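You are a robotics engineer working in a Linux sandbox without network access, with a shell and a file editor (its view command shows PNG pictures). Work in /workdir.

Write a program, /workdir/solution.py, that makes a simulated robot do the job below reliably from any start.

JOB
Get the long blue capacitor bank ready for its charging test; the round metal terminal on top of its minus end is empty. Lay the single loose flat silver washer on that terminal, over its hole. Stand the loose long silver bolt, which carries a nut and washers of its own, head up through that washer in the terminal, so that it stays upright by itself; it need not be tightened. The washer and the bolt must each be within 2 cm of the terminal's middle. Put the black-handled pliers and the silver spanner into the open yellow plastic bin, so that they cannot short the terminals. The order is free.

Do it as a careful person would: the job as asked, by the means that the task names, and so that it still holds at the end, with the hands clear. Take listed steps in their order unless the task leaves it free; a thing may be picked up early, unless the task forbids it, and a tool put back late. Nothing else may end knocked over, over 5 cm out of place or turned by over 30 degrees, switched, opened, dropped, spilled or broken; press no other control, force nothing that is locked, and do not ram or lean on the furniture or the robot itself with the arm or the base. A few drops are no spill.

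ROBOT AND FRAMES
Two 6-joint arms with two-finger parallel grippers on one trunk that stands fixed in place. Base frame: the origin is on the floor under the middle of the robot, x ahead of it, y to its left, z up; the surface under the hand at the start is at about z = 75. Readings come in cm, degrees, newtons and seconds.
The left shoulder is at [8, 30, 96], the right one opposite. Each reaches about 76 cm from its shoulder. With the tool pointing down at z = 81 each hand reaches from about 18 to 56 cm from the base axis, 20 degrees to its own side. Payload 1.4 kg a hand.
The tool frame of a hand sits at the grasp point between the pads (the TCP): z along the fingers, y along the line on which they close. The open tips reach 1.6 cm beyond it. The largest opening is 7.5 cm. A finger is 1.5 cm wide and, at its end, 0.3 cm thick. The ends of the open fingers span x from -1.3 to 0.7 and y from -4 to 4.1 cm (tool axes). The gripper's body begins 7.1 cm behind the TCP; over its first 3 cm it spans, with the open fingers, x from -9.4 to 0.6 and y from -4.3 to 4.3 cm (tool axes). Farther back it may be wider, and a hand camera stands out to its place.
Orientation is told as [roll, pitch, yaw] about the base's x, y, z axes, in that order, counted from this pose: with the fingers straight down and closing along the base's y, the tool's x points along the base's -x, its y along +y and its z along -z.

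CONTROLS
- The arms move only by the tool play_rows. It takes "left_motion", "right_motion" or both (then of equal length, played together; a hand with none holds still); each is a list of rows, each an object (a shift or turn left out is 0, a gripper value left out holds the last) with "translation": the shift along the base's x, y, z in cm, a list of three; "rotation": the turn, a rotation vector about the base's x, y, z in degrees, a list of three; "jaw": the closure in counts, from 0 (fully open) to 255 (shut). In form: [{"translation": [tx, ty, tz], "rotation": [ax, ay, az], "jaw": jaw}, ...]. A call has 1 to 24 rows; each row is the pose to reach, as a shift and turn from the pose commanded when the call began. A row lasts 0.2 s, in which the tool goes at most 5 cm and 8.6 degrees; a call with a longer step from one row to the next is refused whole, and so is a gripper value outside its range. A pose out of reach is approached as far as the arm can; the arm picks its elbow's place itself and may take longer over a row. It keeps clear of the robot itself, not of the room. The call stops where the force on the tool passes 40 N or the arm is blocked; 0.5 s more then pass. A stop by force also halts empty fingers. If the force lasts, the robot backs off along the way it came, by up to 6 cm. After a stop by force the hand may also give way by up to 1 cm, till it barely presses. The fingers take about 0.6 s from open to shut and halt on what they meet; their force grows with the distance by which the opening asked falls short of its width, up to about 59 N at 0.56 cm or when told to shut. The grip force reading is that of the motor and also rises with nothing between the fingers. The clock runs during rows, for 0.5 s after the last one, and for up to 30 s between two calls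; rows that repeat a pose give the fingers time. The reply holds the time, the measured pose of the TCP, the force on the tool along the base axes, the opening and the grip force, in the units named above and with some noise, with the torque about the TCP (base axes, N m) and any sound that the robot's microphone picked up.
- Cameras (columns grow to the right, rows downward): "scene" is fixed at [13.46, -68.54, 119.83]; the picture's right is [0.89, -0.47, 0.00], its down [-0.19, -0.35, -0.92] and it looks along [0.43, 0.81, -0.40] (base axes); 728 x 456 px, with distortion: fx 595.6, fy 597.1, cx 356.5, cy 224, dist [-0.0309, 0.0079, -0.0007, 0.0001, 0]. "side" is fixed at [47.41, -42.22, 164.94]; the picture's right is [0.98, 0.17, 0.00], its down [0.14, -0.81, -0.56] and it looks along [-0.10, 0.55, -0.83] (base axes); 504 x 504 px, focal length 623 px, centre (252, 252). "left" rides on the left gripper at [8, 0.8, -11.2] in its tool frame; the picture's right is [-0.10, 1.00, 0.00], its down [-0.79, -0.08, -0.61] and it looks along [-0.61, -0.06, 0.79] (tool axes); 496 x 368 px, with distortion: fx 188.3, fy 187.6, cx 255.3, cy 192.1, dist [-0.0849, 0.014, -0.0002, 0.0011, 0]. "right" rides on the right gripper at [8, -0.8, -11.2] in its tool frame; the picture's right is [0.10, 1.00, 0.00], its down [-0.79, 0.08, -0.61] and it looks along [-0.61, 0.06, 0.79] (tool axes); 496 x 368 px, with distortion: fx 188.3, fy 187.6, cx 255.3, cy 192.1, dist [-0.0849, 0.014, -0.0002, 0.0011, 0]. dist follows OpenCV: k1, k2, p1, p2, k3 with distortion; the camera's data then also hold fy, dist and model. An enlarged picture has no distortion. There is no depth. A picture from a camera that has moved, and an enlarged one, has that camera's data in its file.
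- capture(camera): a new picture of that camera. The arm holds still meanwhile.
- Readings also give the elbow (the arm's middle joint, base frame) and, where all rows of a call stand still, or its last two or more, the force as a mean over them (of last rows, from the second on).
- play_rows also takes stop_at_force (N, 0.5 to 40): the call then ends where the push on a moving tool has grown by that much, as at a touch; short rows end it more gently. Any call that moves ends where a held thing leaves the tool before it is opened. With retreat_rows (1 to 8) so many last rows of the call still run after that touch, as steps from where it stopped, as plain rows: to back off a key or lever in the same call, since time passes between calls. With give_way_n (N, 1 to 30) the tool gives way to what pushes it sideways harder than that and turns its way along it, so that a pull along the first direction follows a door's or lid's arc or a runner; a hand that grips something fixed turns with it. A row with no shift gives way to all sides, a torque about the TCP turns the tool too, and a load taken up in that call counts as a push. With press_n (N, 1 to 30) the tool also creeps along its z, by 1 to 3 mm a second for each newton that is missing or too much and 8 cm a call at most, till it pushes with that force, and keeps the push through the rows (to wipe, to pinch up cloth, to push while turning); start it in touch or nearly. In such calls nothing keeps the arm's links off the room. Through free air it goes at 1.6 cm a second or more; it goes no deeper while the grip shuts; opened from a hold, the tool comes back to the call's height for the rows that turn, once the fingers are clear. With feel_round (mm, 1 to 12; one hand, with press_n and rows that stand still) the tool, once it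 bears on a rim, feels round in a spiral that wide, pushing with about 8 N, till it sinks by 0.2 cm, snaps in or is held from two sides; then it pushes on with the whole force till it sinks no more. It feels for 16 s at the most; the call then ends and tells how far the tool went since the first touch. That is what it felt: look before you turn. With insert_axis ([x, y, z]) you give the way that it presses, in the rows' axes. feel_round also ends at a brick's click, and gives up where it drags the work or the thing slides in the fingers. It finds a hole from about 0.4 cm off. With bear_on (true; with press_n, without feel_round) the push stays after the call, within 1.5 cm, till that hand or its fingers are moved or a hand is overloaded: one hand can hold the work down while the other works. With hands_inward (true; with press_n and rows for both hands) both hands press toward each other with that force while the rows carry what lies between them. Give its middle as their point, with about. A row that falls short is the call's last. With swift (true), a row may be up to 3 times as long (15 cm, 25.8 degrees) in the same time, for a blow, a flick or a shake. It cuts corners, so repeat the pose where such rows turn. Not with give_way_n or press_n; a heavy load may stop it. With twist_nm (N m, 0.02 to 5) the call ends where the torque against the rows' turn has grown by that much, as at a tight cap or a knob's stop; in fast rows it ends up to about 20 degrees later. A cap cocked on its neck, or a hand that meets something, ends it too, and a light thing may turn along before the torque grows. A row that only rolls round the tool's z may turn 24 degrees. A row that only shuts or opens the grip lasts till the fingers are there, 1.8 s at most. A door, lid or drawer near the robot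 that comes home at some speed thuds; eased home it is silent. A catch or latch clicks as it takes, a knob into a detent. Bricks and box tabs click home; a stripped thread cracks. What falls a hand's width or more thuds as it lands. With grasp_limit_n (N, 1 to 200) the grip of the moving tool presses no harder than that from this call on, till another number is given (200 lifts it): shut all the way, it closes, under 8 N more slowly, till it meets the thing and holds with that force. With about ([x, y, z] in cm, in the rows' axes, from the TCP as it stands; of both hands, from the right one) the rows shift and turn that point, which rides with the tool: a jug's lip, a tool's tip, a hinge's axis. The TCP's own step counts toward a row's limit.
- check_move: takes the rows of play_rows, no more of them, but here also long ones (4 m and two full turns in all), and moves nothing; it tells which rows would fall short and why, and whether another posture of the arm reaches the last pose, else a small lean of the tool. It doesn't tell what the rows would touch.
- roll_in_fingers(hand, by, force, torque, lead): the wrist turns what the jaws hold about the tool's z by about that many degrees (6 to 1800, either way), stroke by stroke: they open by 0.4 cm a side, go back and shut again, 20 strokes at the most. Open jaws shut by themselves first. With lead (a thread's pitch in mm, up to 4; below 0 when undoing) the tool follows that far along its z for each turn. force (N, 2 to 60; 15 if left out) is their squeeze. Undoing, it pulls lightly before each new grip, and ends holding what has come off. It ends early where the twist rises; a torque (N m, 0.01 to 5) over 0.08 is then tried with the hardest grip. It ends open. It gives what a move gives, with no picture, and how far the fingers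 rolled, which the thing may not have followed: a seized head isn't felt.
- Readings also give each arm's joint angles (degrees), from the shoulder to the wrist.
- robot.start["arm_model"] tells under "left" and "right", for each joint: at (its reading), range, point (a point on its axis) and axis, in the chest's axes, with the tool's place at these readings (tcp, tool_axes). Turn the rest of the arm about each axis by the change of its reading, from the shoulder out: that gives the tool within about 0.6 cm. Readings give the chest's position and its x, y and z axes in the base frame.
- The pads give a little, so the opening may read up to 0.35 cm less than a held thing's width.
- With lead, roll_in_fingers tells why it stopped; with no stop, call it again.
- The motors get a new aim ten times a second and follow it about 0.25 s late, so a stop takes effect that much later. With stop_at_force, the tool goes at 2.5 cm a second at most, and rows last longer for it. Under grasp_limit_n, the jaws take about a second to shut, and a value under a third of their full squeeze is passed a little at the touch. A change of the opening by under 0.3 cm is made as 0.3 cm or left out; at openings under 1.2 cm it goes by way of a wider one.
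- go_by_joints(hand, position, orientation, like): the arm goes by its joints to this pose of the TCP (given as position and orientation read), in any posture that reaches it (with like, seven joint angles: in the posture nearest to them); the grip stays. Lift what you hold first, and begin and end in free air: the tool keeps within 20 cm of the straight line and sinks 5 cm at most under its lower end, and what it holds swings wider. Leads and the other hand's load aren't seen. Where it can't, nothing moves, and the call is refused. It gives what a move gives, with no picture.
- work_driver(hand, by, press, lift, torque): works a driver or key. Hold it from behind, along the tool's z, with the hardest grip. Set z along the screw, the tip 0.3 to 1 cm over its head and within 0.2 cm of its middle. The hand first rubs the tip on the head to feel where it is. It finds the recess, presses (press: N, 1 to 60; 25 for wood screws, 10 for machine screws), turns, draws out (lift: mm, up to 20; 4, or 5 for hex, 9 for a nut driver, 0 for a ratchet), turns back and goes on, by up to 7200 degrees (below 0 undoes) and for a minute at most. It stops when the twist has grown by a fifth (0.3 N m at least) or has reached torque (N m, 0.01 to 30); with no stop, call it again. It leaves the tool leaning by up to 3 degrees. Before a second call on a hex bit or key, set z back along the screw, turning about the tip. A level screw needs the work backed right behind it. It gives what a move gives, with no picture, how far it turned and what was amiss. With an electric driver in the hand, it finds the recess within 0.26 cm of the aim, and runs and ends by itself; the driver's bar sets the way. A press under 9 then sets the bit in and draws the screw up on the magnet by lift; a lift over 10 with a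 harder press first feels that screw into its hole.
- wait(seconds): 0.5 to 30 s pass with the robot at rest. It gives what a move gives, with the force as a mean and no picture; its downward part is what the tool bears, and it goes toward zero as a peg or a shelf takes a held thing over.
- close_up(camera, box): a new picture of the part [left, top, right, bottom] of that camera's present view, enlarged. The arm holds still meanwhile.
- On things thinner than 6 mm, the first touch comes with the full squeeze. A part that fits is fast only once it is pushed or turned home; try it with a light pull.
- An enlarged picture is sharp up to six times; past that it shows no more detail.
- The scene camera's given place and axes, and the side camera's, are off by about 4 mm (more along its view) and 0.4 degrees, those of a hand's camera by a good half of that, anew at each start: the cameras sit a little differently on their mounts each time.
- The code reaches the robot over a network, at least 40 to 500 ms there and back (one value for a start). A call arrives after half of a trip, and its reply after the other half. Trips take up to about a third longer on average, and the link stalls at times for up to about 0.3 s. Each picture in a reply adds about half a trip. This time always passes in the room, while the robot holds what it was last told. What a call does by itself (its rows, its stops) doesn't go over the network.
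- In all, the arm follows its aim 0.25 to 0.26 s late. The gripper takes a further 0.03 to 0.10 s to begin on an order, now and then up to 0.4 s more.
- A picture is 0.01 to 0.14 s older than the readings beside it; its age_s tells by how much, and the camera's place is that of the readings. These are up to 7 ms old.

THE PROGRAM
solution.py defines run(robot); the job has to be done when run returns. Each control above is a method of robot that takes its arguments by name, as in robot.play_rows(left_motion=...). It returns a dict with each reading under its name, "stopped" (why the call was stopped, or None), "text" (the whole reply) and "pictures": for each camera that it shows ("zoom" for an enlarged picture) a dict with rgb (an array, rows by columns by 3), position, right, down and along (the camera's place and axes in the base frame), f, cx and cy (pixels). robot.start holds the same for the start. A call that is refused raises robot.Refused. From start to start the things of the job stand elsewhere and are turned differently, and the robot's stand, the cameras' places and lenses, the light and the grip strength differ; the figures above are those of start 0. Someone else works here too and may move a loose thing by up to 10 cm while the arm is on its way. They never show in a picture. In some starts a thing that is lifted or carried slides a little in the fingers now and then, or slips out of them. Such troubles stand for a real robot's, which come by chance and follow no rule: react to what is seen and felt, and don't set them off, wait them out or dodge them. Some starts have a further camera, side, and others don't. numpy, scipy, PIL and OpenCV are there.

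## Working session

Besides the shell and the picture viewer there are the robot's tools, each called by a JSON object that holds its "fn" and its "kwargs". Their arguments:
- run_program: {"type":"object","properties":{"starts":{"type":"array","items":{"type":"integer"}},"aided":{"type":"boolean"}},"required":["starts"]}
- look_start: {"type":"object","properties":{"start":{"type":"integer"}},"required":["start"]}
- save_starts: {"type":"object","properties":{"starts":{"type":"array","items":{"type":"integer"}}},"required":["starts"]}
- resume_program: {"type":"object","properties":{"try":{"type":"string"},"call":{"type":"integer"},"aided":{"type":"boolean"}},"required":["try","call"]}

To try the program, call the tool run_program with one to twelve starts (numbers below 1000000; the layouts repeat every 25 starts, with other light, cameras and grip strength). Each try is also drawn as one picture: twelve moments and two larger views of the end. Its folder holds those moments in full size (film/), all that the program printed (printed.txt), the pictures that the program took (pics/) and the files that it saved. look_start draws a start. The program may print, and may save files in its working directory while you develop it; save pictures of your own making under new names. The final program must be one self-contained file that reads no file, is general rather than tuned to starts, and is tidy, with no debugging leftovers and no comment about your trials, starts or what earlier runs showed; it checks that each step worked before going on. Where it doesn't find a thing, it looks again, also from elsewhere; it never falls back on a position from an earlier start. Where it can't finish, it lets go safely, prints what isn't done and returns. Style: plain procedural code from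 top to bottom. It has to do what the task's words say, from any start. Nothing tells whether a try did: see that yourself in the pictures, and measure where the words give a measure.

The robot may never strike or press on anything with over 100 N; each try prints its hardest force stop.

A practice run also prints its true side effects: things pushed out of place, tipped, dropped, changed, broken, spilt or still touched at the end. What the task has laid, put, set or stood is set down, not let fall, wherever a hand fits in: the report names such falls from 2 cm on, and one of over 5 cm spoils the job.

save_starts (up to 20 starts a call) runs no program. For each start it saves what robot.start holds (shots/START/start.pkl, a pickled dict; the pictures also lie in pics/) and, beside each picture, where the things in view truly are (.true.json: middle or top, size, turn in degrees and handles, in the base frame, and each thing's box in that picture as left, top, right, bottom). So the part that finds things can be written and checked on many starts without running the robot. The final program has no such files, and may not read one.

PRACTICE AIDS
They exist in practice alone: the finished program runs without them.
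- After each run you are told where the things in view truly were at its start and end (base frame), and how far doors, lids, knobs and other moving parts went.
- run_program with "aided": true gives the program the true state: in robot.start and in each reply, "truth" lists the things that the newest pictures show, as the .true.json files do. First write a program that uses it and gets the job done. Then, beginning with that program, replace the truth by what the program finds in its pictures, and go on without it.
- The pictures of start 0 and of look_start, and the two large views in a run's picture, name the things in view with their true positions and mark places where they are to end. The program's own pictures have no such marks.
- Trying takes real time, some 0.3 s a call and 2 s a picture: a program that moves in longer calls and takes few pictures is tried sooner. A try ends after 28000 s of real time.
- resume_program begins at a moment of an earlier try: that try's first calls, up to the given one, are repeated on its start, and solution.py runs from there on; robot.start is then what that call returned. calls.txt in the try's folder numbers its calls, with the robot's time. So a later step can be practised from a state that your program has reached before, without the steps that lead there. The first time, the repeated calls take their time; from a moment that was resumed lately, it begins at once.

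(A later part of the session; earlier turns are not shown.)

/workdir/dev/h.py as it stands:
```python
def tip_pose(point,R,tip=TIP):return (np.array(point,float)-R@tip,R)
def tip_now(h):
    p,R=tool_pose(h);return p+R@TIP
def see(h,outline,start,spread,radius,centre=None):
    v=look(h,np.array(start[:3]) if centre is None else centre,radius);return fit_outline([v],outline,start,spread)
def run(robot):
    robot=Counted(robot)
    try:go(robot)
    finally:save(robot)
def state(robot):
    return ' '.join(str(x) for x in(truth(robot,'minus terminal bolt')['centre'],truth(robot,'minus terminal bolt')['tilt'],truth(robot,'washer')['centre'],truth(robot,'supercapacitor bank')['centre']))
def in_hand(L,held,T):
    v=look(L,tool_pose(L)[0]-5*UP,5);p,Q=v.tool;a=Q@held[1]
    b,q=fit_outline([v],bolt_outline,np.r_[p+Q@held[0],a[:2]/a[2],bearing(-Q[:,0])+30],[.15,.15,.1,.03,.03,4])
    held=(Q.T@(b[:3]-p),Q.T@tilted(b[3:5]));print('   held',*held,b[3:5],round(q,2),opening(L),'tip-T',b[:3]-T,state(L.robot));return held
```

View /workdir/pics/m.png

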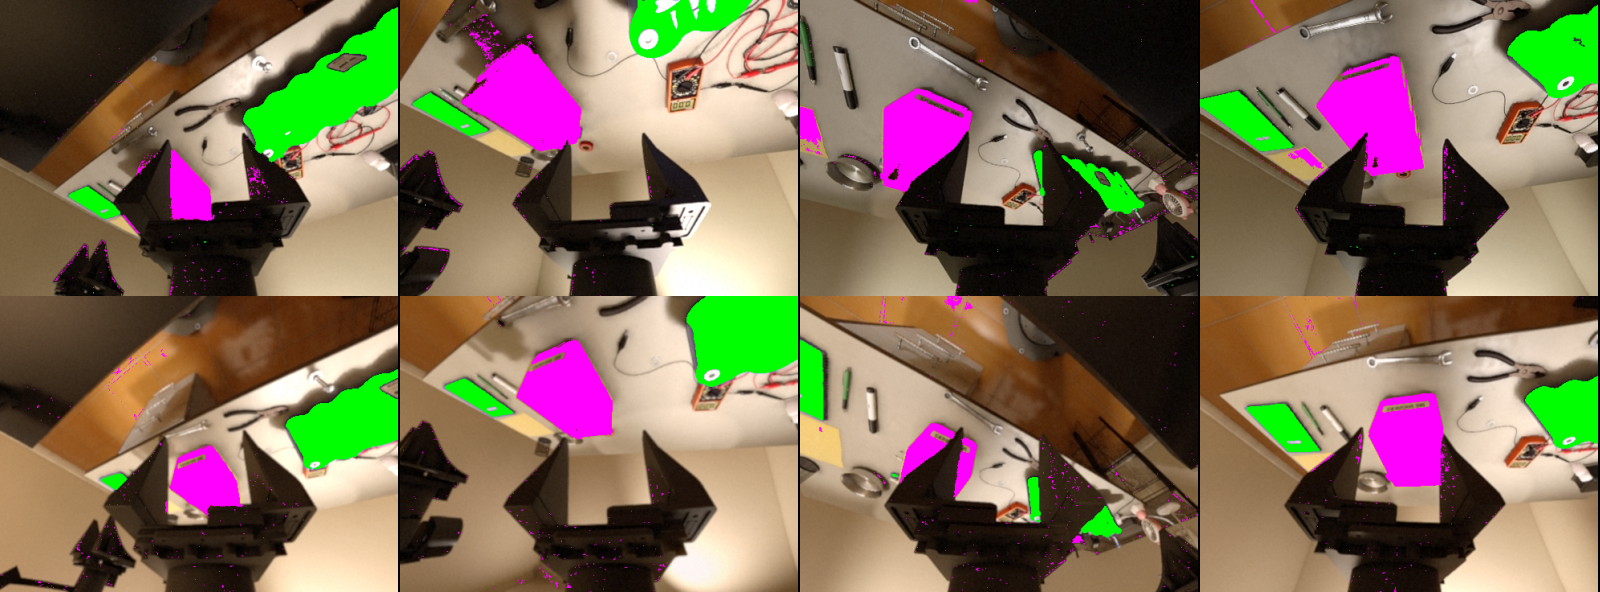

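```bash
cd /workdir; ls; ls src dev tools; wc -l src/*.py; cat mk.sh; cat src/a_head.py src/b_arm.py
```

```text
dev
layouts.py
mk.sh
pics
runs
shots
solution.py
src
start0
tools
dev:
base.py
cal1.py
cal2.py
dbg.py
e1.py
e10.py
e11.py
e2.py
e3.py
e4.py
e5.py
e6.py
e7.py
e8.py
e9.py
fit.py
fittest.py
h.py
lib.py
mv.py
pnp0.py
reach.py
recal.py
sfm.py
sfm_005_start1.pkl
sfm_005_start2.pkl
sfm_005_start3.pkl
v.py

src:
a_head.py
b_arm.py
c_cam.py
d_fit.py
e_things.py
f_find.py

tools:
mont.py
v.py
   66 src/a_head.py
  173 src/b_arm.py
  185 src/c_cam.py
   84 src/d_fit.py
   91 src/e_things.py
   85 src/f_find.py
  684 total
#!/bin/bash
cd /workdir; cat src/[a-y]_*.py dev/dbg.py dev/h.py dev/$1.py > solution.py
"""Washer and bolt onto the bank's empty terminal; pliers and spanner into the bin.

Lengths are in cm and angles in degrees. A pose is a pair (position, rotation matrix).
Poses are true ones, in the base frame, unless they are called "read".
"""
from types import SimpleNamespace

import cv2
import numpy as np
from scipy.optimize import least_squares, minimize
from scipy.spatial.transform import Rotation

UP = np.array([0.0, 0.0, 1.0])
TOOL_DOWN = np.diag([-1.0, 1.0, -1.0])
JOINTS = [0, 1, 3, 4, 5, 6]                                 # the third reading is a dummy
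JOINT_LAG = np.array([0.17, 0.6, 0.35, 0.4, 0.3, 0.3])      # how far friction holds a joint back
FULL_OPENING = 7.5
TIP = np.array([0.48, 0.0, 1.6])                            # the fingertips' corner toward the camera, tool frame
BENCH = 75.0
WASHER_HEIGHT = 0.25


class Failed(Exception):
    """A step could not be done."""


# ---------------------------------------------------------------- geometry

def turn(vector):
    return cv2.Rodrigues(np.radians(np.asarray(vector, float)))[0]


def turn_vector(rotation):
    return Rotation.from_matrix(rotation).as_rotvec(degrees=True)


def attitude(yaw, pitch=0.0, roll=0.0):
    """Tool rotation; with pitch the fingers lean from straight down toward the heading yaw."""
    return turn([0, 0, yaw]) @ turn([0, -pitch, 0]) @ turn([roll, 0, 0]) @ TOOL_DOWN


def heading(yaw):
    return np.array([np.cos(np.radians(yaw)), np.sin(np.radians(yaw)), 0.0])


def bearing(vector):
    return np.degrees(np.arctan2(vector[1], vector[0]))


def unit(vector):
    return vector / np.linalg.norm(vector, axis=-1, keepdims=True)


def nearest_rotation(columns):
    u, _, v = np.linalg.svd(np.array(columns, float).T)
    return u @ v


def between(start, end, step, swing):
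    """Poses from start (left out) to end on a straight line."""
    shift, vector = end[0] - start[0], turn_vector(end[1] @ start[1].T)
    count = int(max(np.linalg.norm(shift) / step, np.linalg.norm(vector) / swing)) + 1
    return [(start[0] + shift * k / count, turn(vector * k / count) @ start[1])
            for k in range(1, count + 1)]


# ---------------------------------------------------------------- arms

def make_hand(robot, name):
    start = robot.start
    model = start["arm_model"][name]
    chest, axes = np.array(start["chest position"]), nearest_rotation(start["chest axes"])
    hand = SimpleNamespace(
        robot=robot, name=name, reading=start,
        home=np.array(model["at"])[JOINTS], limits=np.array(model["range"])[JOINTS],
        pivots=np.array(model["point"])[JOINTS] @ axes.T + chest,
        axes=unit(np.array(model["axis"])[JOINTS] @ axes.T),
        tcp=axes @ model["tcp"] + chest, tool=axes @ nearest_rotation(model["tool_axes"]),
        offsets=np.zeros(6), sag=np.zeros(6), base_shift=np.zeros(3),
        mount_shift=np.zeros(3), mount_turn=np.eye(3), holding=None)
    hand.aim = position, rotation = read_pose(hand)
    picture = start["pictures"][name]
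    hand.lens = {key: picture[key] for key in ("f", "fy", "cx", "cy", "dist")}
    hand.frame = picture["rgb"].shape[1::-1]
    hand.camera = (rotation.T @ (picture["position"] - position), rotation.T @ picture_axes(picture))
    return hand


def read_pose(hand):
    angles = hand.reading[hand.name + "_orientation"]
    return (np.array(hand.reading[hand.name + "_position"], float),
            Rotation.from_euler("xyz", angles, degrees=True).as_matrix() @ TOOL_DOWN)


def read_joints(hand):
    return np.array(hand.reading[hand.name + "_joint angles"])[JOINTS]


def opening(hand):
    return hand.reading[hand.name + "_width"]


def forward(hand, joints):
    """Tool pose, and each joint's pivot and axis, at these joint angles."""
    rotation, shift, pivots, axes = np.eye(3), np.zeros(3), [], []
    for pivot, axis, angle in zip(hand.pivots, hand.axes, joints - hand.home):
        pivots.append(rotation @ pivot + shift)
        axes.append(rotation @ axis)
        rotation = rotation @ turn(axis * angle)
        shift = pivots[-1] - rotation @ pivot
    return rotation @ hand.tcp + shift, rotation @ hand.tool, np.array(pivots), np.array(axes)


def inverse(hand, pose, joints=None):
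    """Joint angles for a pose, or None where it is out of reach."""
    if joints is None:
        joints = hand.home.copy()
    weight = np.array([1, 1, 1, 0.3, 0.3, 0.3])
    for _ in range(25):
        position, rotation, pivots, axes = forward(hand, joints)
        swing = np.degrees(cv2.Rodrigues(pose[1] @ rotation.T)[0].ravel())
        error = weight * np.r_[pose[0] - position, swing]
        if np.abs(error).max() < 0.002:
            return joints
        jacobian = weight[:, None] * np.c_[np.radians(np.cross(axes, position - pivots)), axes].T
        step = np.linalg.solve(jacobian.T @ jacobian + 1e-5 * np.eye(6), jacobian.T @ error)
        joints = np.clip(joints + step * min(1, 20 / np.abs(step).max()), *hand.limits.T)
    return None


def pose_error(hand, joints):
    """Shift and turn from the read pose of the tool to its true pose at these joint readings."""
    position, rotation, pivots, axes = forward(hand, joints)
    hand_weight = position + rotation @ [-4.4, 0, -14]
    load = np.cross(hand_weight - pivots, axes)[:, 2] / 40
    true_position, true_rotation = forward(hand, joints + hand.offsets + hand.sag * load)[:2]
    return true_position + hand.base_shift - position, true_rotation @ rotation.T


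def to_true(hand, pose, joints):
    shift, rotation = pose_error(hand, joints)
    return pose[0] + shift, rotation @ pose[1]


def to_read(hand, pose):
    """The read pose and joint readings at which the tool truly has this pose, or None."""
    joints, read = inverse(hand, pose), pose
    for _ in range(2):
        if joints is None:
            return None
        shift, rotation = pose_error(hand, joints)
        read = (pose[0] - shift, rotation.T @ pose[1])
        joints = inverse(hand, read, joints)
    return None if joints is None else (read, joints)


def reach_margin(hand, pose):
    """Degrees left to the nearest joint limit at a pose; negative where it is out of reach."""
    found = to_read(hand, pose)
    if found is None:
        return -1.0
    return min((found[1] - hand.limits[:, 0]).min(), (hand.limits[:, 1] - found[1]).min())


def tool_pose(hand):
    return to_true(hand, read_pose(hand), read_joints(hand))


def play(hand, poses, jaw=None, **options):
    """Sends read poses as rows. Tells whether they all ran."""
    for first in range(0, len(poses), 24):
        rows = [{"translation": (position - hand.aim[0]).tolist(),
                 "rotation": turn_vector(rotation @ hand.aim[1].T).tolist(),
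                 **({} if jaw is None else {"jaw": jaw})}
                for position, rotation in poses[first:first + 24]]
        hand.reading = hand.robot.play_rows(**{hand.name + "_motion": rows}, **options)
        if hand.reading["stopped"] or "out of reach" in hand.reading["text"]:
            hand.aim = read_pose(hand)
            return False
        hand.aim = poses[first + len(rows) - 1]
    return True


def move(hand, *waypoints, step=3.0, **options):
    """Goes on straight lines through true poses. Tells whether it got through."""
    poses = [hand.aim]
    for waypoint in waypoints:
        found = to_read(hand, waypoint)
        if found is None:
            raise Failed("a pose is out of reach")
        poses += between(poses[-1], found[0], step, min(7.0, 3 * step))
    return play(hand, poses[1:] + poses[-1:], **options)


def come_to_rest(hand):
    for _ in range(8):
        before = read_pose(hand)[0]
        hand.reading = hand.robot.wait(seconds=0.5)
        if np.linalg.norm(read_pose(hand)[0] - before) < 0.04:
            return


def settle(hand, pose, point=np.zeros(3), tolerance=(0.06, 0.12), tries=8):
    """Nudges the joints past their friction till a point of the tool lies where the pose puts it.

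    The tolerances are sideways and in height. Returns what is left of the way.
    """
    found = to_read(hand, pose)
    if found is None:
        raise Failed("a pose is out of reach")
    read, goal = found
    push = JOINT_LAG.copy()
    for attempt in range(tries + 1):
        position, rotation = read_pose(hand)
        left = read[0] + read[1] @ point - position - rotation @ point
        if attempt == tries or (np.hypot(*left[:2]) < tolerance[0] and abs(left[2]) < tolerance[1]):
            break
        behind = goal - inverse_near(hand, (position, rotation), goal)
        if attempt:
            stuck = (behind * before > 0) & (np.abs(behind) > 0.08)
            push = np.clip(push * np.where(stuck, 1.2, 0.85), 0.6 * JOINT_LAG, 2 * JOINT_LAG)
        before = behind
        beyond = forward(hand, goal + np.sign(behind) * push * (np.abs(behind) > 0.08))[:2]
        play(hand, between(hand.aim, beyond, 1.0, 3.0) + [beyond, read])
    return left


def inverse_near(hand, pose, joints):
    found = inverse(hand, pose, joints)
    return read_joints(hand) if found is None else found


def set_jaw(hand, width, force=200):
    """Opens or shuts the fingers to a width, pressing no harder than the force."""
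    jaw = int(round(255 * (1 - width / FULL_OPENING)))
    play(hand, [hand.aim] * 4, jaw=jaw, grasp_limit_n=force)
    return opening(hand)
```

```bash
cd /workdir; cat src/c_cam.py src/d_fit.py
```

```text
# ---------------------------------------------------------------- cameras

def picture_axes(picture):
    return nearest_rotation([picture["right"], picture["down"], picture["along"]])


def make_view(picture):
    return SimpleNamespace(
        rgb=picture["rgb"], position=np.array(picture["position"], float), axes=picture_axes(picture),
        focal=np.array([picture["f"], picture.get("fy", picture["f"])]),
        centre=np.array([picture["cx"], picture["cy"]]) - 0.5, dist=np.array(picture.get("dist", np.zeros(5))),
        hand=None)


def camera_pose(hand, tool):
    mount = TIP + hand.mount_turn @ (hand.camera[0] + hand.mount_shift - TIP)
    return tool[0] + tool[1] @ mount, tool[1] @ hand.mount_turn @ hand.camera[1]


def place_view(view):
    """Gives a hand camera's view the true poses of the tool and of the camera."""
    view.tool = to_true(view.hand, view.read, view.joints)
    view.position, view.axes = camera_pose(view.hand, view.tool)


def hand_view(hand, picture):
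    view = make_view(picture)
    rotation = view.axes @ hand.camera[1].T
    view.hand, view.joints, view.opening = hand, read_joints(hand), opening(hand)
    view.read = (view.position - rotation @ hand.camera[0], rotation)
    place_view(view)
    return view


def look(hand, target=None, radius=0.0):
    """A picture from the hand's camera: the whole view, or enlarged to a radius round a target."""
    come_to_rest(hand)
    if target is None:
        return hand_view(hand, hand.robot.capture(camera=hand.name)["pictures"][hand.name])
    position, axes = camera_pose(hand, tool_pose(hand))
    whole = SimpleNamespace(
        position=position, axes=axes, focal=np.array([hand.lens["f"], hand.lens["fy"]]),
        centre=np.array([hand.lens["cx"], hand.lens["cy"]]), dist=np.array(hand.lens["dist"]))
    frame = np.array(hand.frame, float)
    height = hand.lens["f"] * radius / np.linalg.norm(target - whole.position)
    half = frame / frame[1] * np.clip(height, frame[1] / 12, frame[1] / 2.05)
    middle = np.clip(project(whole, target), half, frame - half)
    box = [int(round(edge)) for edge in (*(middle - half), *(middle + half))]
    return hand_view(hand, hand.robot.close_up(camera=hand.name, box=box)["pictures"]["zoom"])


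def project(view, points):
    """Pixels of points; those behind the camera or far outside its view land far off the picture."""
    local = (points - view.position) @ view.axes
    plane = local[..., :2] / np.maximum(local[..., 2:], 1e-3)
    if view.dist.any():
        k1, k2, p1, p2 = view.dist[:4]
        plane = np.clip(plane, -3, 3)
        x, y = plane[..., 0], plane[..., 1]
        r2 = x * x + y * y
        gain = 1 + k1 * r2 + k2 * r2 * r2
        plane = np.stack([x * gain + 2 * p1 * x * y + p2 * (r2 + 2 * x * x),
                          y * gain + 2 * p2 * x * y + p1 * (r2 + 2 * y * y)], axis=-1)
    return np.clip(plane * view.focal + view.centre, -9999, 9999)


def sight_lines(view, pixels):
    """Directions of pixels in the camera's own axes, scaled to a depth of one."""
    plane = (np.asarray(pixels, float).reshape(-1, 1, 2) - view.centre) / view.focal
    plane = cv2.undistortPointsIter(plane, np.eye(3), view.dist, None, None, (3, 30, 1e-9))
    return np.c_[plane.reshape(-1, 2), np.ones(len(plane))]


def at_height(view, pixels, height):
    lines = sight_lines(view, pixels) @ view.axes.T
    return view.position + lines * (height - view.position[2]) / lines[:, 2:]


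# ---------------------------------------------------------------- calibration

# Finger sections in the tool frame: z, x of the edge away from the camera, thickness.
FINGER = np.array([[1.6, -0.62, 0.3], [0.2, -1.8, 0.55], [-1.8, -3.6, 1.2], [-3.7, -5.8, 1.9], [-5.5, -9.2, 2.6]])


def own_hand_mask(view):
    """255 where a hand camera sees the room, 0 where it sees its own gripper."""
    mask = np.full(view.rgb.shape[:2], 255, np.uint8)
    if view.hand is None:
        return mask
    parts = [[(x, y, z) for x in (-9.4, 0.6) for y in (-6.0, 6.0) for z in (-6.3, -10.5)],
             [(x, y, z) for x in (-7.5, -1.0) for y in (-3.5, 3.5) for z in (-10.0, -17.0)]]
    for side in (-1, 1):
        corners = [[(x, side * (view.opening / 2 + y), z) for x in (back, TIP[0] + 0.04) for y in (-0.04, thick + 0.05)]
                   for z, back, thick in FINGER + [0.04, 0, 0]]
        parts += [upper + lower for upper, lower in zip(corners, corners[1:])]
    for part in parts:
        pixels = project(view, view.tool[0] + np.array(part) @ view.tool[1].T)
        cv2.fillConvexPoly(mask, cv2.convexHull(np.int32(pixels)), 0)
    return cv2.erode(mask, np.ones((5, 5), np.uint8))


def feature_matches(views):
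    """Rows of: both views' numbers, both sight lines, and the match's uncertainty in pixels."""
    sift, features, rows = cv2.SIFT_create(contrastThreshold=0.02, enable_precise_upscale=True), [], []
    for view in views:
        grey = (255 * (cv2.cvtColor(view.rgb, cv2.COLOR_RGB2GRAY) / 255) ** 0.6).astype(np.uint8)
        points, words = sift.detectAndCompute(grey, own_hand_mask(view))
        features.append((sight_lines(view, [point.pt for point in points]),
                         np.sqrt(words / words.sum(1, keepdims=True)), np.array([point.size for point in points])))
    for i, (lines_i, words_i, sizes_i) in enumerate(features):
        for j, (lines_j, words_j, sizes_j) in enumerate(features[:i]):
            likeness = words_i @ words_j.T
            best, ranked = likeness.argmax(1), np.sort(likeness, axis=1)
            clear = 1 - ranked[:, -1] < 0.5 * (1 - ranked[:, -2])
            a = np.flatnonzero(clear & (likeness.argmax(0)[best] == np.arange(len(best))))
            if len(a) >= 12:
                b = best[a]
                rows.append(np.c_[[i] * len(a), [j] * len(a), lines_i[a], lines_j[b],
                                  0.3 + 0.025 * (sizes_i[a] + sizes_j[b])])
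    return np.vstack(rows) if rows else np.zeros((0, 9))


def calibrate(hands, views):
    """Finds the joint offsets, sag and camera mounts with which the views' sight lines meet."""
    matches = feature_matches(views)
    first, second = matches[:, 0].astype(int), matches[:, 1].astype(int)

    def apply(values):
        for hand, own in zip(hands, values.reshape(len(hands), -1)):
            hand.offsets = own[:6] * [0.5, 0.7, 0.8, 3, 3, 3]
            hand.sag = np.r_[0, [0.42, 0.78, 2.3, 1.6] + own[6:10] * [0.15, 0.3, 0.5, 0.4], 0]
            hand.mount_turn = turn(0.2 * own[10:13])
            hand.base_shift = np.zeros(3)
            hand.base_shift = 0.25 * own[13:16] - pose_error(hand, hand.home)[0]
        for view in views:
            place_view(view)

    def misses(values):
        apply(values)
        positions, axes = np.array([view.position for view in views]), np.array([view.axes for view in views])
        a = np.einsum("nij,nj->ni", axes[first], matches[:, 2:5])
        b = np.einsum("nij,nj->ni", axes[second], matches[:, 5:8])
        base = positions[second] - positions[first]
        across_a, across_b = np.cross(base, a), np.cross(base, b)
        spread = np.sqrt((across_a ** 2).sum(1) + (across_b ** 2).sum(1))
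        return (across_a * b).sum(1) / spread * views[0].focal[0] / matches[:, 8]

    def residuals(values, scale):
        miss = misses(values)
        return np.r_[np.sign(miss) * scale * np.sqrt(np.log1p((miss / scale) ** 2)) / 2, values]

    values = np.zeros(16 * len(hands))
    for scale, tolerance in ((10, 1e-2), (3, 1e-3), (1, 1e-5)):
        values = least_squares(residuals, values, args=(scale,), ftol=tolerance).x
    met = np.abs(misses(values)) < 1.5
    owner = np.array([hands.index(view.hand) for view in views])
    return [int((met & (owner[first] == k) & (owner[second] == k)).sum()) for k in range(len(hands))]


# Survey poses of the left hand (x, y, z, yaw, pitch, roll); the right hand's are mirrored.
SURVEY = [(30, 30, 100, 0, 0, 0), (30, 19, 100, -10, 0, 0), (27, 7, 100, -25, 3, 0), (32, 12, 100, -55, 8, 0),
          (37, 19, 101, -30, 14, 10), (44, 18, 99, -15, 36, 0), (43, 7, 102, -15, 26, -8), (37, 9, 100, 18, 15, 0),
          (32, 14, 100, 45, 8, 0), (26, 22, 98, 12, 14, 0)]


def survey(hand):
    """Pictures of the bench from many sides. On the way, measures where the camera sits on the hand."""
    side, views, tips = np.sign(hand.tcp[1]), [], []
    for number, (x, y, z, yaw, pitch, roll) in enumerate(SURVEY):
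        move(hand, (np.array([x, side * y, z], float), attitude(side * yaw, pitch, side * roll)), step=4.0)
        views.append(look(hand))
        if number in (2, 5, 6):
            tips.append(look(hand, views[-1].tool[0], 4.0))
    hand.mount_shift, share = fit_outline(tips, fingertip_outline, np.zeros(3), [0.25] * 3, masked=False)
    if share < 0.4:
        raise Failed(f"the {hand.name} camera does not show the fingertips")
    park(hand)
    return views


def park(hand):
    side = np.sign(hand.tcp[1])
    move(hand, (np.array([28.0, side * 32, 101.0]), attitude(0, 10)), step=4.0)


# ---------------------------------------------------------------- outlines

def edge_field(rgb, blur=1.2):
    """For each pixel, how clear an edge is there, as a vector at twice the angle of its normal."""
    shade = cv2.GaussianBlur(np.sqrt(rgb.astype(np.float32) + 4), (0, 0), blur)
    dx, dy = cv2.Sobel(shade, cv2.CV_32F, 1, 0), cv2.Sobel(shade, cv2.CV_32F, 0, 1)
    field = np.dstack([(dx * dx - dy * dy).sum(2), 2 * (dx * dy).sum(2)])
    strength = np.sqrt(np.linalg.norm(field, axis=2)) + 1e-4
    ridge = cv2.morphologyEx(strength, cv2.MORPH_TOPHAT, np.ones((9, 9), np.uint8)) + 1e-4
    peak = cv2.dilate(ridge, np.ones((5, 5), np.uint8))
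    grain = max(np.percentile(strength, 40), 0.15)
    return field * ((ridge / strength) ** 2 / (peak * np.hypot(peak, 8 * grain)))[..., None]


def strokes(*lines):
    """The short strokes, as pairs of points, that make up some lines of points."""
    return np.concatenate([np.stack([line[:-1], line[1:]], axis=1) for line in lines])


def polyline(corners, counts):
    corners = np.array(corners, float)
    return np.vstack([np.linspace(a, b, count, endpoint=False)
                      for a, b, count in zip(corners, corners[1:], np.resize(counts, len(corners) - 1))] + [corners[-1:]])


def arc(view, centre, axis, radius, start=-180, end=180):
    """Part of a circle; its angles count from the side that faces the camera."""
    across = unit(np.cross(axis, view.position - centre))
    angles = np.radians(np.linspace(start, end, (end - start) // 8 + 1))[:, None]
    return centre + radius * (np.cos(angles) * np.cross(across, axis) + np.sin(angles) * across)


def flanks(view, start, end, radius, count):
    """The two lines that bound a rod in a view."""
    across = radius * unit(np.cross(end - start, view.position - start))
    return [np.linspace(start, end, count) + side * across for side in (-1, 1)]


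def outline_pixels(view, outline):
    """Middles of an outline's strokes in a view, and their normals in the form of an edge field."""
    ends = project(view, outline)
    x, y = unit(ends[:, 1] - ends[:, 0] + 1e-9).T
    return ends.mean(1), np.c_[y * y - x * x, -2 * x * y]


def sample(field, pixels):
    return cv2.remap(field, np.float32(pixels), None, cv2.INTER_LINEAR)


def fit_outline(views, outline, start, spread, masked=True):
    """Searches round the start for the values with which outline(values, view) lies on the views' edges.

    Returns them, and the share of the visible outline that finds an edge.
    """
    random = np.random.default_rng(0)
    masks = [np.float32(own_hand_mask(view) > 0 if masked else np.ones(view.rgb.shape[:2])) for view in views]
    fields = [edge_field(view.rgb) * mask[..., None] for view, mask in zip(views, masks)]
    start, steps = np.array(start, float), np.diag(np.array(spread, float))
    crowd, leader = random.normal(size=(12000, len(start))), np.zeros(len(start))
    for blur in (3.0, 2.5, 2.0, 1.5, 1.0, 0.7, 0.4, 0.2):
        scores, stiffness = -0.001 * (crowd ** 2).sum(1), 4 * np.eye(len(start))
        for view, field in zip(views, fields):
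            values = start + leader @ steps
            pixels, normals = outline_pixels(view, outline(values, view))
            slopes = np.array([project(view, outline(values + step / 10, view)).mean(1) - pixels for step in steps]) * 10
            soft = cv2.GaussianBlur(field, (0, 0), blur) * np.hypot(1, blur / 1.2) if blur > 0.8 else field
            found = sample(soft, pixels + np.tensordot(crowd - leader, slopes, 1))
            scores += found.reshape(len(crowd), -1) @ normals.ravel() / len(pixels) / len(views)
            angles = np.arctan2(normals[:, 1], normals[:, 0]) / 2
            across = slopes[..., 0] * np.cos(angles) + slopes[..., 1] * np.sin(angles)
            stiffness += across @ across.T / len(pixels) / len(views) / blur ** 2
        best = crowd[np.argsort(-scores)[:30]]
        leader = best[0]
        crowd = np.repeat(best, 80, axis=0)
        crowd += random.multivariate_normal(0 * leader, np.linalg.inv(stiffness), len(crowd))
        crowd[::80] = best
    values, found, seen = start + np.median(best, axis=0) @ steps, 0, 0
    for view, field, mask in zip(views, fields, masks):
        pixels, normals = outline_pixels(view, outline(values, view))
        found += (sample(field, pixels[None])[0] * normals).sum()
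        seen += max(sample(mask, pixels[None]).sum(), len(pixels) / 3)
    return values, found / seen
```

```bash
cd /workdir; cat src/e_things.py src/f_find.py
```

```text
# ---------------------------------------------------------------- things

def fingertip_outline(shift, view):
    lines = [polyline([(0.47, 0.31, 1.45), (0.48, 0.53, 0.2)], 16), polyline([(0.48, 0.12, 1.6), (0.48, 0.23, 1.6)], 6),
             polyline([(0.2, 0.01, 1.58), (-0.62, 0.01, 1.6), (-1.38, 0.0, 0.7)], 8)]
    lines = [(line + [0, view.opening / 2, 0]) * [1, side, 1] for line in lines for side in (-1, 1)]
    return view.tool[0] + (strokes(*lines) - shift) @ view.tool[1].T


# A thing's place is given by six values: its origin, the two slopes of its upright axis, and its heading.

def values_pose(values):
    axis = unit(np.r_[values[3:5], 1.0])
    ahead = unit(np.cross(heading(values[5] + 90), axis))
    return values[:3], np.c_[ahead, np.cross(axis, ahead), axis]


def pose_values(pose):
    position, rotation = pose
    return np.r_[position, rotation[:2, 2] / rotation[2, 2], bearing(rotation[:, 0])]


def placed(pose, points):
    return pose[0] + np.asarray(points, float) @ pose[1].T


def mirrored(*lines):
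    return [line * [1, side, 1] for line in lines for side in (-1, 1)]


def washer_outline(values, view):
    """The origin is the middle of its top face."""
    top, axis = values[:3], values_pose(values)[1][:, 2]
    rounded, low = top - 0.025 * axis, top - WASHER_HEIGHT * axis
    return strokes(arc(view, top, axis, 1.19, 88, 272), arc(view, rounded, axis, 1.187, -72, 72),
                   arc(view, low, axis, 1.203, -88, 88), arc(view, top, axis, 0.621, -88, 88),
                   arc(view, rounded, axis, 0.634, 112, 248), arc(view, low, axis, 0.624, 132, 228))


def terminal_outline(values, view):
    """The origin is the mouth of its hole."""
    top, axis = values[:3], values_pose(values)[1][:, 2]
    return strokes(arc(view, top, axis, 1.033, -96, 96), arc(view, top, axis, 1.04, 96, 264),
                   arc(view, top - 0.062 * axis, axis, 1.101, -96, 96),
                   arc(view, top, axis, 0.41, -88, 88), arc(view, top, axis, 0.4, 92, 268))


def bolt_outline(values, view):
    """The origin is its tip; it heads toward a flat of its head."""
    tip, rotation = pose = values_pose(values)
    axis = rotation[:, 2]
    hexagon = placed(pose, [0.7 * heading(30 + 60 * k) + 6.71 * UP for k in range(7)])
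    return np.concatenate([
        strokes(arc(view, tip + 0.92 * axis, axis, 1.35, -136, 136), arc(view, tip + 0.66 * axis, axis, 1.35, -48, 48),
                *flanks(view, tip + 2.4 * axis, tip + 4.8 * axis, 0.38, 12),
                arc(view, tip + 6.16 * axis, axis, 0.875, -96, 96), polyline(hexagon, 4)),
        strokes(arc(view, tip + 6.8 * axis, axis, 0.525))[::2]])


def ring(x, z, radius, start=-180, end=180):
    return np.array([[x, 0, z] + radius * heading(angle) for angle in range(start, end + 1, 15)])


PLIERS_LINES = strokes(*mirrored(
    polyline([(4.9, 0.46, 0.3), (4.2, 0.8, 0.3), (3.2, 1.12, 0.3), (1.75, 1.27, 0.4), (0.6, 1.18, 0.4)], 4),
    polyline([(-0.7, 1.12, 0.3), (-1.8, 1.13, 0.3), (-2.85, 1.52, 0.2), (-3.7, 1.86, 0), (-5.7, 2.57, 0),
              (-7.7, 3.08, 0), (-9.2, 3.2, 0), (-10.7, 3.14, 0)], 4),
    polyline([(-1.25, 0.32, 0.3), (-3.05, 0.78, 0.2), (-3.7, 0.82, 0), (-5.7, 1.46, 0), (-7.7, 1.9, 0),
              (-9.2, 1.95, 0), (-10.7, 1.9, 0)], 4)), ring(0, 0.5, 1.2, 90, 270), ring(0, 0.5, 0.5))
SPANNER_LINES = strokes(*mirrored(
    polyline([(-6.2, 0.65, 0), (-4.5, 0.58, 0), (0, 0.64, 0), (3, 0.72, 0), (4.7, 0.8, 0), (6.2, 0.95, 0)], 6)),
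    ring(-7.55, 0.4, 1.04), ring(-7.55, 0.4, 0.69), ring(7.4, 0.1, 1.45, 60, 300))
BIN_LINES = strokes(*mirrored(
    polyline([(11.5, 0, 6.9), (11.5, 6, 6.9), (11.5, 6, 12.5), (11.5, 7.2, 12.5), (-11.5, 7.2, 12.5), (-11.5, 0, 12.5)],
             [8, 8, 2, 24, 8]),
    polyline([(11.2, 0, 0), (11.2, 6.9, 0), (-11.2, 6.9, 0), (-11.2, 0, 0)], [4, 12, 4])))


def pliers_outline(values, view):
    """The origin is their pivot; they head toward their jaws."""
    return placed(values_pose(values), PLIERS_LINES)


def spanner_outline(values, view):
    """The origin is the middle of its shank; it heads toward its open end."""
    return placed(values_pose(values), SPANNER_LINES)


def bin_outline(values, view):
    """The origin is the middle of its foot; it heads toward its low front."""
    return placed(values_pose(values), BIN_LINES)


# ---------------------------------------------------------------- searching the bench

PLAN_CORNER, PLAN_SIZE = np.array([16.0, -50.0]), (58, 115)     # the part of the bench that is searched


def plan_pixels(view, height, scale):
    """Where the cells of a plan of the bench, at a height, lie in a view."""
    cells = np.moveaxis(np.mgrid[:PLAN_SIZE[0] + 1, :PLAN_SIZE[1] + 1], 0, -1) + PLAN_CORNER
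    pixels = np.float32(project(view, np.dstack([cells, np.full(cells.shape[:2], height)])))
    rows, columns = np.float32(np.mgrid[:PLAN_SIZE[0] * scale, :PLAN_SIZE[1] * scale] / scale)
    return cv2.remap(pixels, columns, rows, cv2.INTER_LINEAR)


def yellow(rgb):
    red, green, blue = np.moveaxis(cv2.blur(rgb, (3, 3)) + 2.0, -1, 0)
    return (blue < 0.5 * green) & (green > 0.4 * red + 1.2 * np.minimum(blue, 0.2 * red)) & (green < 1.15 * red)


def blue(rgb):
    red, green, blue = np.moveaxis(cv2.blur(rgb, (3, 3)) + 2.0, -1, 0)
    return (blue > 1.3 * red) & (blue > 1.15 * green)


def footprint(views, colour, size):
    """The likeliest place of an upright block of a colour and size, as (score, values)."""
    layers = [np.dstack([colour(view.rgb) * own_hand_mask(view), own_hand_mask(view)]) for view in views]
    solid = 1.0
    for level in np.linspace(1.0, size[2] - 1.0, 4):
        votes = sum(sample(layer, plan_pixels(view, BENCH + level, 2)) / 255 for view, layer in zip(views, layers))
        solid = np.minimum(solid, votes[..., 0] / (votes[..., 1] + 0.5))
    cells, places = np.moveaxis(np.mgrid[-46:47, -46:47], 0, -1) / 2, []
    for angle in range(0, 180, 2):
        outside = (np.abs(cells @ turn([0, 0, angle])[:2, :2]) - np.array(size[:2]) / 2).max(2)
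        body, margin = np.clip(0.5 - 2 * outside, 0, 1), (outside > 0.5) & (outside < 3)
        scores = cv2.filter2D(solid ** 2, -1, body / body.sum() - margin / margin.sum(), borderType=cv2.BORDER_REPLICATE)
        cell = np.unravel_index(scores.argmax(), scores.shape)
        places.append((scores[cell], np.r_[np.array(cell) / 2 + PLAN_CORNER, BENCH, 0, 0, angle]))
    return max(places, key=lambda place: place[0])


def plan_edges(views, height, scale):
    """The edges that the views agree on in a level plane."""
    total, weights = 0, 0.5
    for view in views:
        pixels = plan_pixels(view, height, scale)
        weight = sample(np.float32(cv2.erode(own_hand_mask(view), None, borderValue=0) > 0), pixels)
        detail = np.abs(np.linalg.det(np.stack(np.gradient(pixels, axis=(0, 1)), axis=-1)))
        weight *= np.minimum(detail, 1.5)
        if height < BENCH + 3:
            weight *= 1 - sample(np.float32(yellow(view.rgb) | blue(view.rgb)), pixels)
        total = total + edge_field(sample(view.rgb, pixels), 0.8) * weight[..., None]
        weights = weights + weight
    return cv2.GaussianBlur(total / weights[..., None], (0, 0), 0.8)


def search(views, thing, scale=6):
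    """The likeliest places of a thing in some views, best first, as (score, values)."""
    overhead = SimpleNamespace(position=np.array([-300.0, 0.0, 1000.0]))
    fields, best, best_heading = {}, -1, 0
    for angle in thing.headings:
        lines = thing.outline(np.array([0, 0, thing.height, 0, 0, angle], float), overhead)
        lines = lines[np.abs(lines[:, 0, 2] - lines[:, 1, 2]) < 0.15]
        x, y = (lines[:, 1, :2] - lines[:, 0, :2]).T
        normals = np.c_[x * x - y * y, -2 * x * y] / np.hypot(x, y)[:, None]
        levels, scores = np.round(lines[:, 0, 2] / 3), 0
        for level in set(levels):
            own = levels == level
            if level not in fields:
                field = plan_edges(views, BENCH + lines[own, :, 2].mean(), scale)
                fields[level] = *cv2.split(field), (field ** 2).sum(2)
            half = int(np.abs(lines[own, :, :2]).max() * scale) + scale
            stencil = np.zeros((2 * half + 1, 2 * half + 1, 3), np.float32)
            cells = np.rint(np.linspace(*lines[own, :, :2].swapaxes(0, 1), 9)[1::2] * scale).astype(int) + half
            np.add.at(stencil[..., :2], (cells[..., 0], cells[..., 1]), normals[own] / 4)
            stencil[..., 2] = cv2.dilate(np.float32(stencil.any(2)), cv2.getStructuringElement(cv2.MORPH_ELLIPSE, (9, 9)))
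            sums = [cv2.filter2D(fields[level][k], -1, stencil[..., k]) for k in range(3)]
            scores += (sums[0] + sums[1]) / np.sqrt(sums[2] / stencil[..., 2].sum() + 0.05 ** 2)
        scores /= np.hypot(x, y).sum()
        best_heading, best = np.where(scores > best, angle, best_heading), np.maximum(scores, best)
    peaks = np.argwhere(best == cv2.dilate(best, np.ones((2 * scale + 1,) * 2, np.uint8)))
    peaks = sorted(map(tuple, peaks), key=lambda cell: -best[cell])[:5]
    return [(best[cell], np.r_[np.array(cell) / scale + PLAN_CORNER, BENCH + thing.height, 0, 0, best_heading[cell]])
            for cell in peaks]
```

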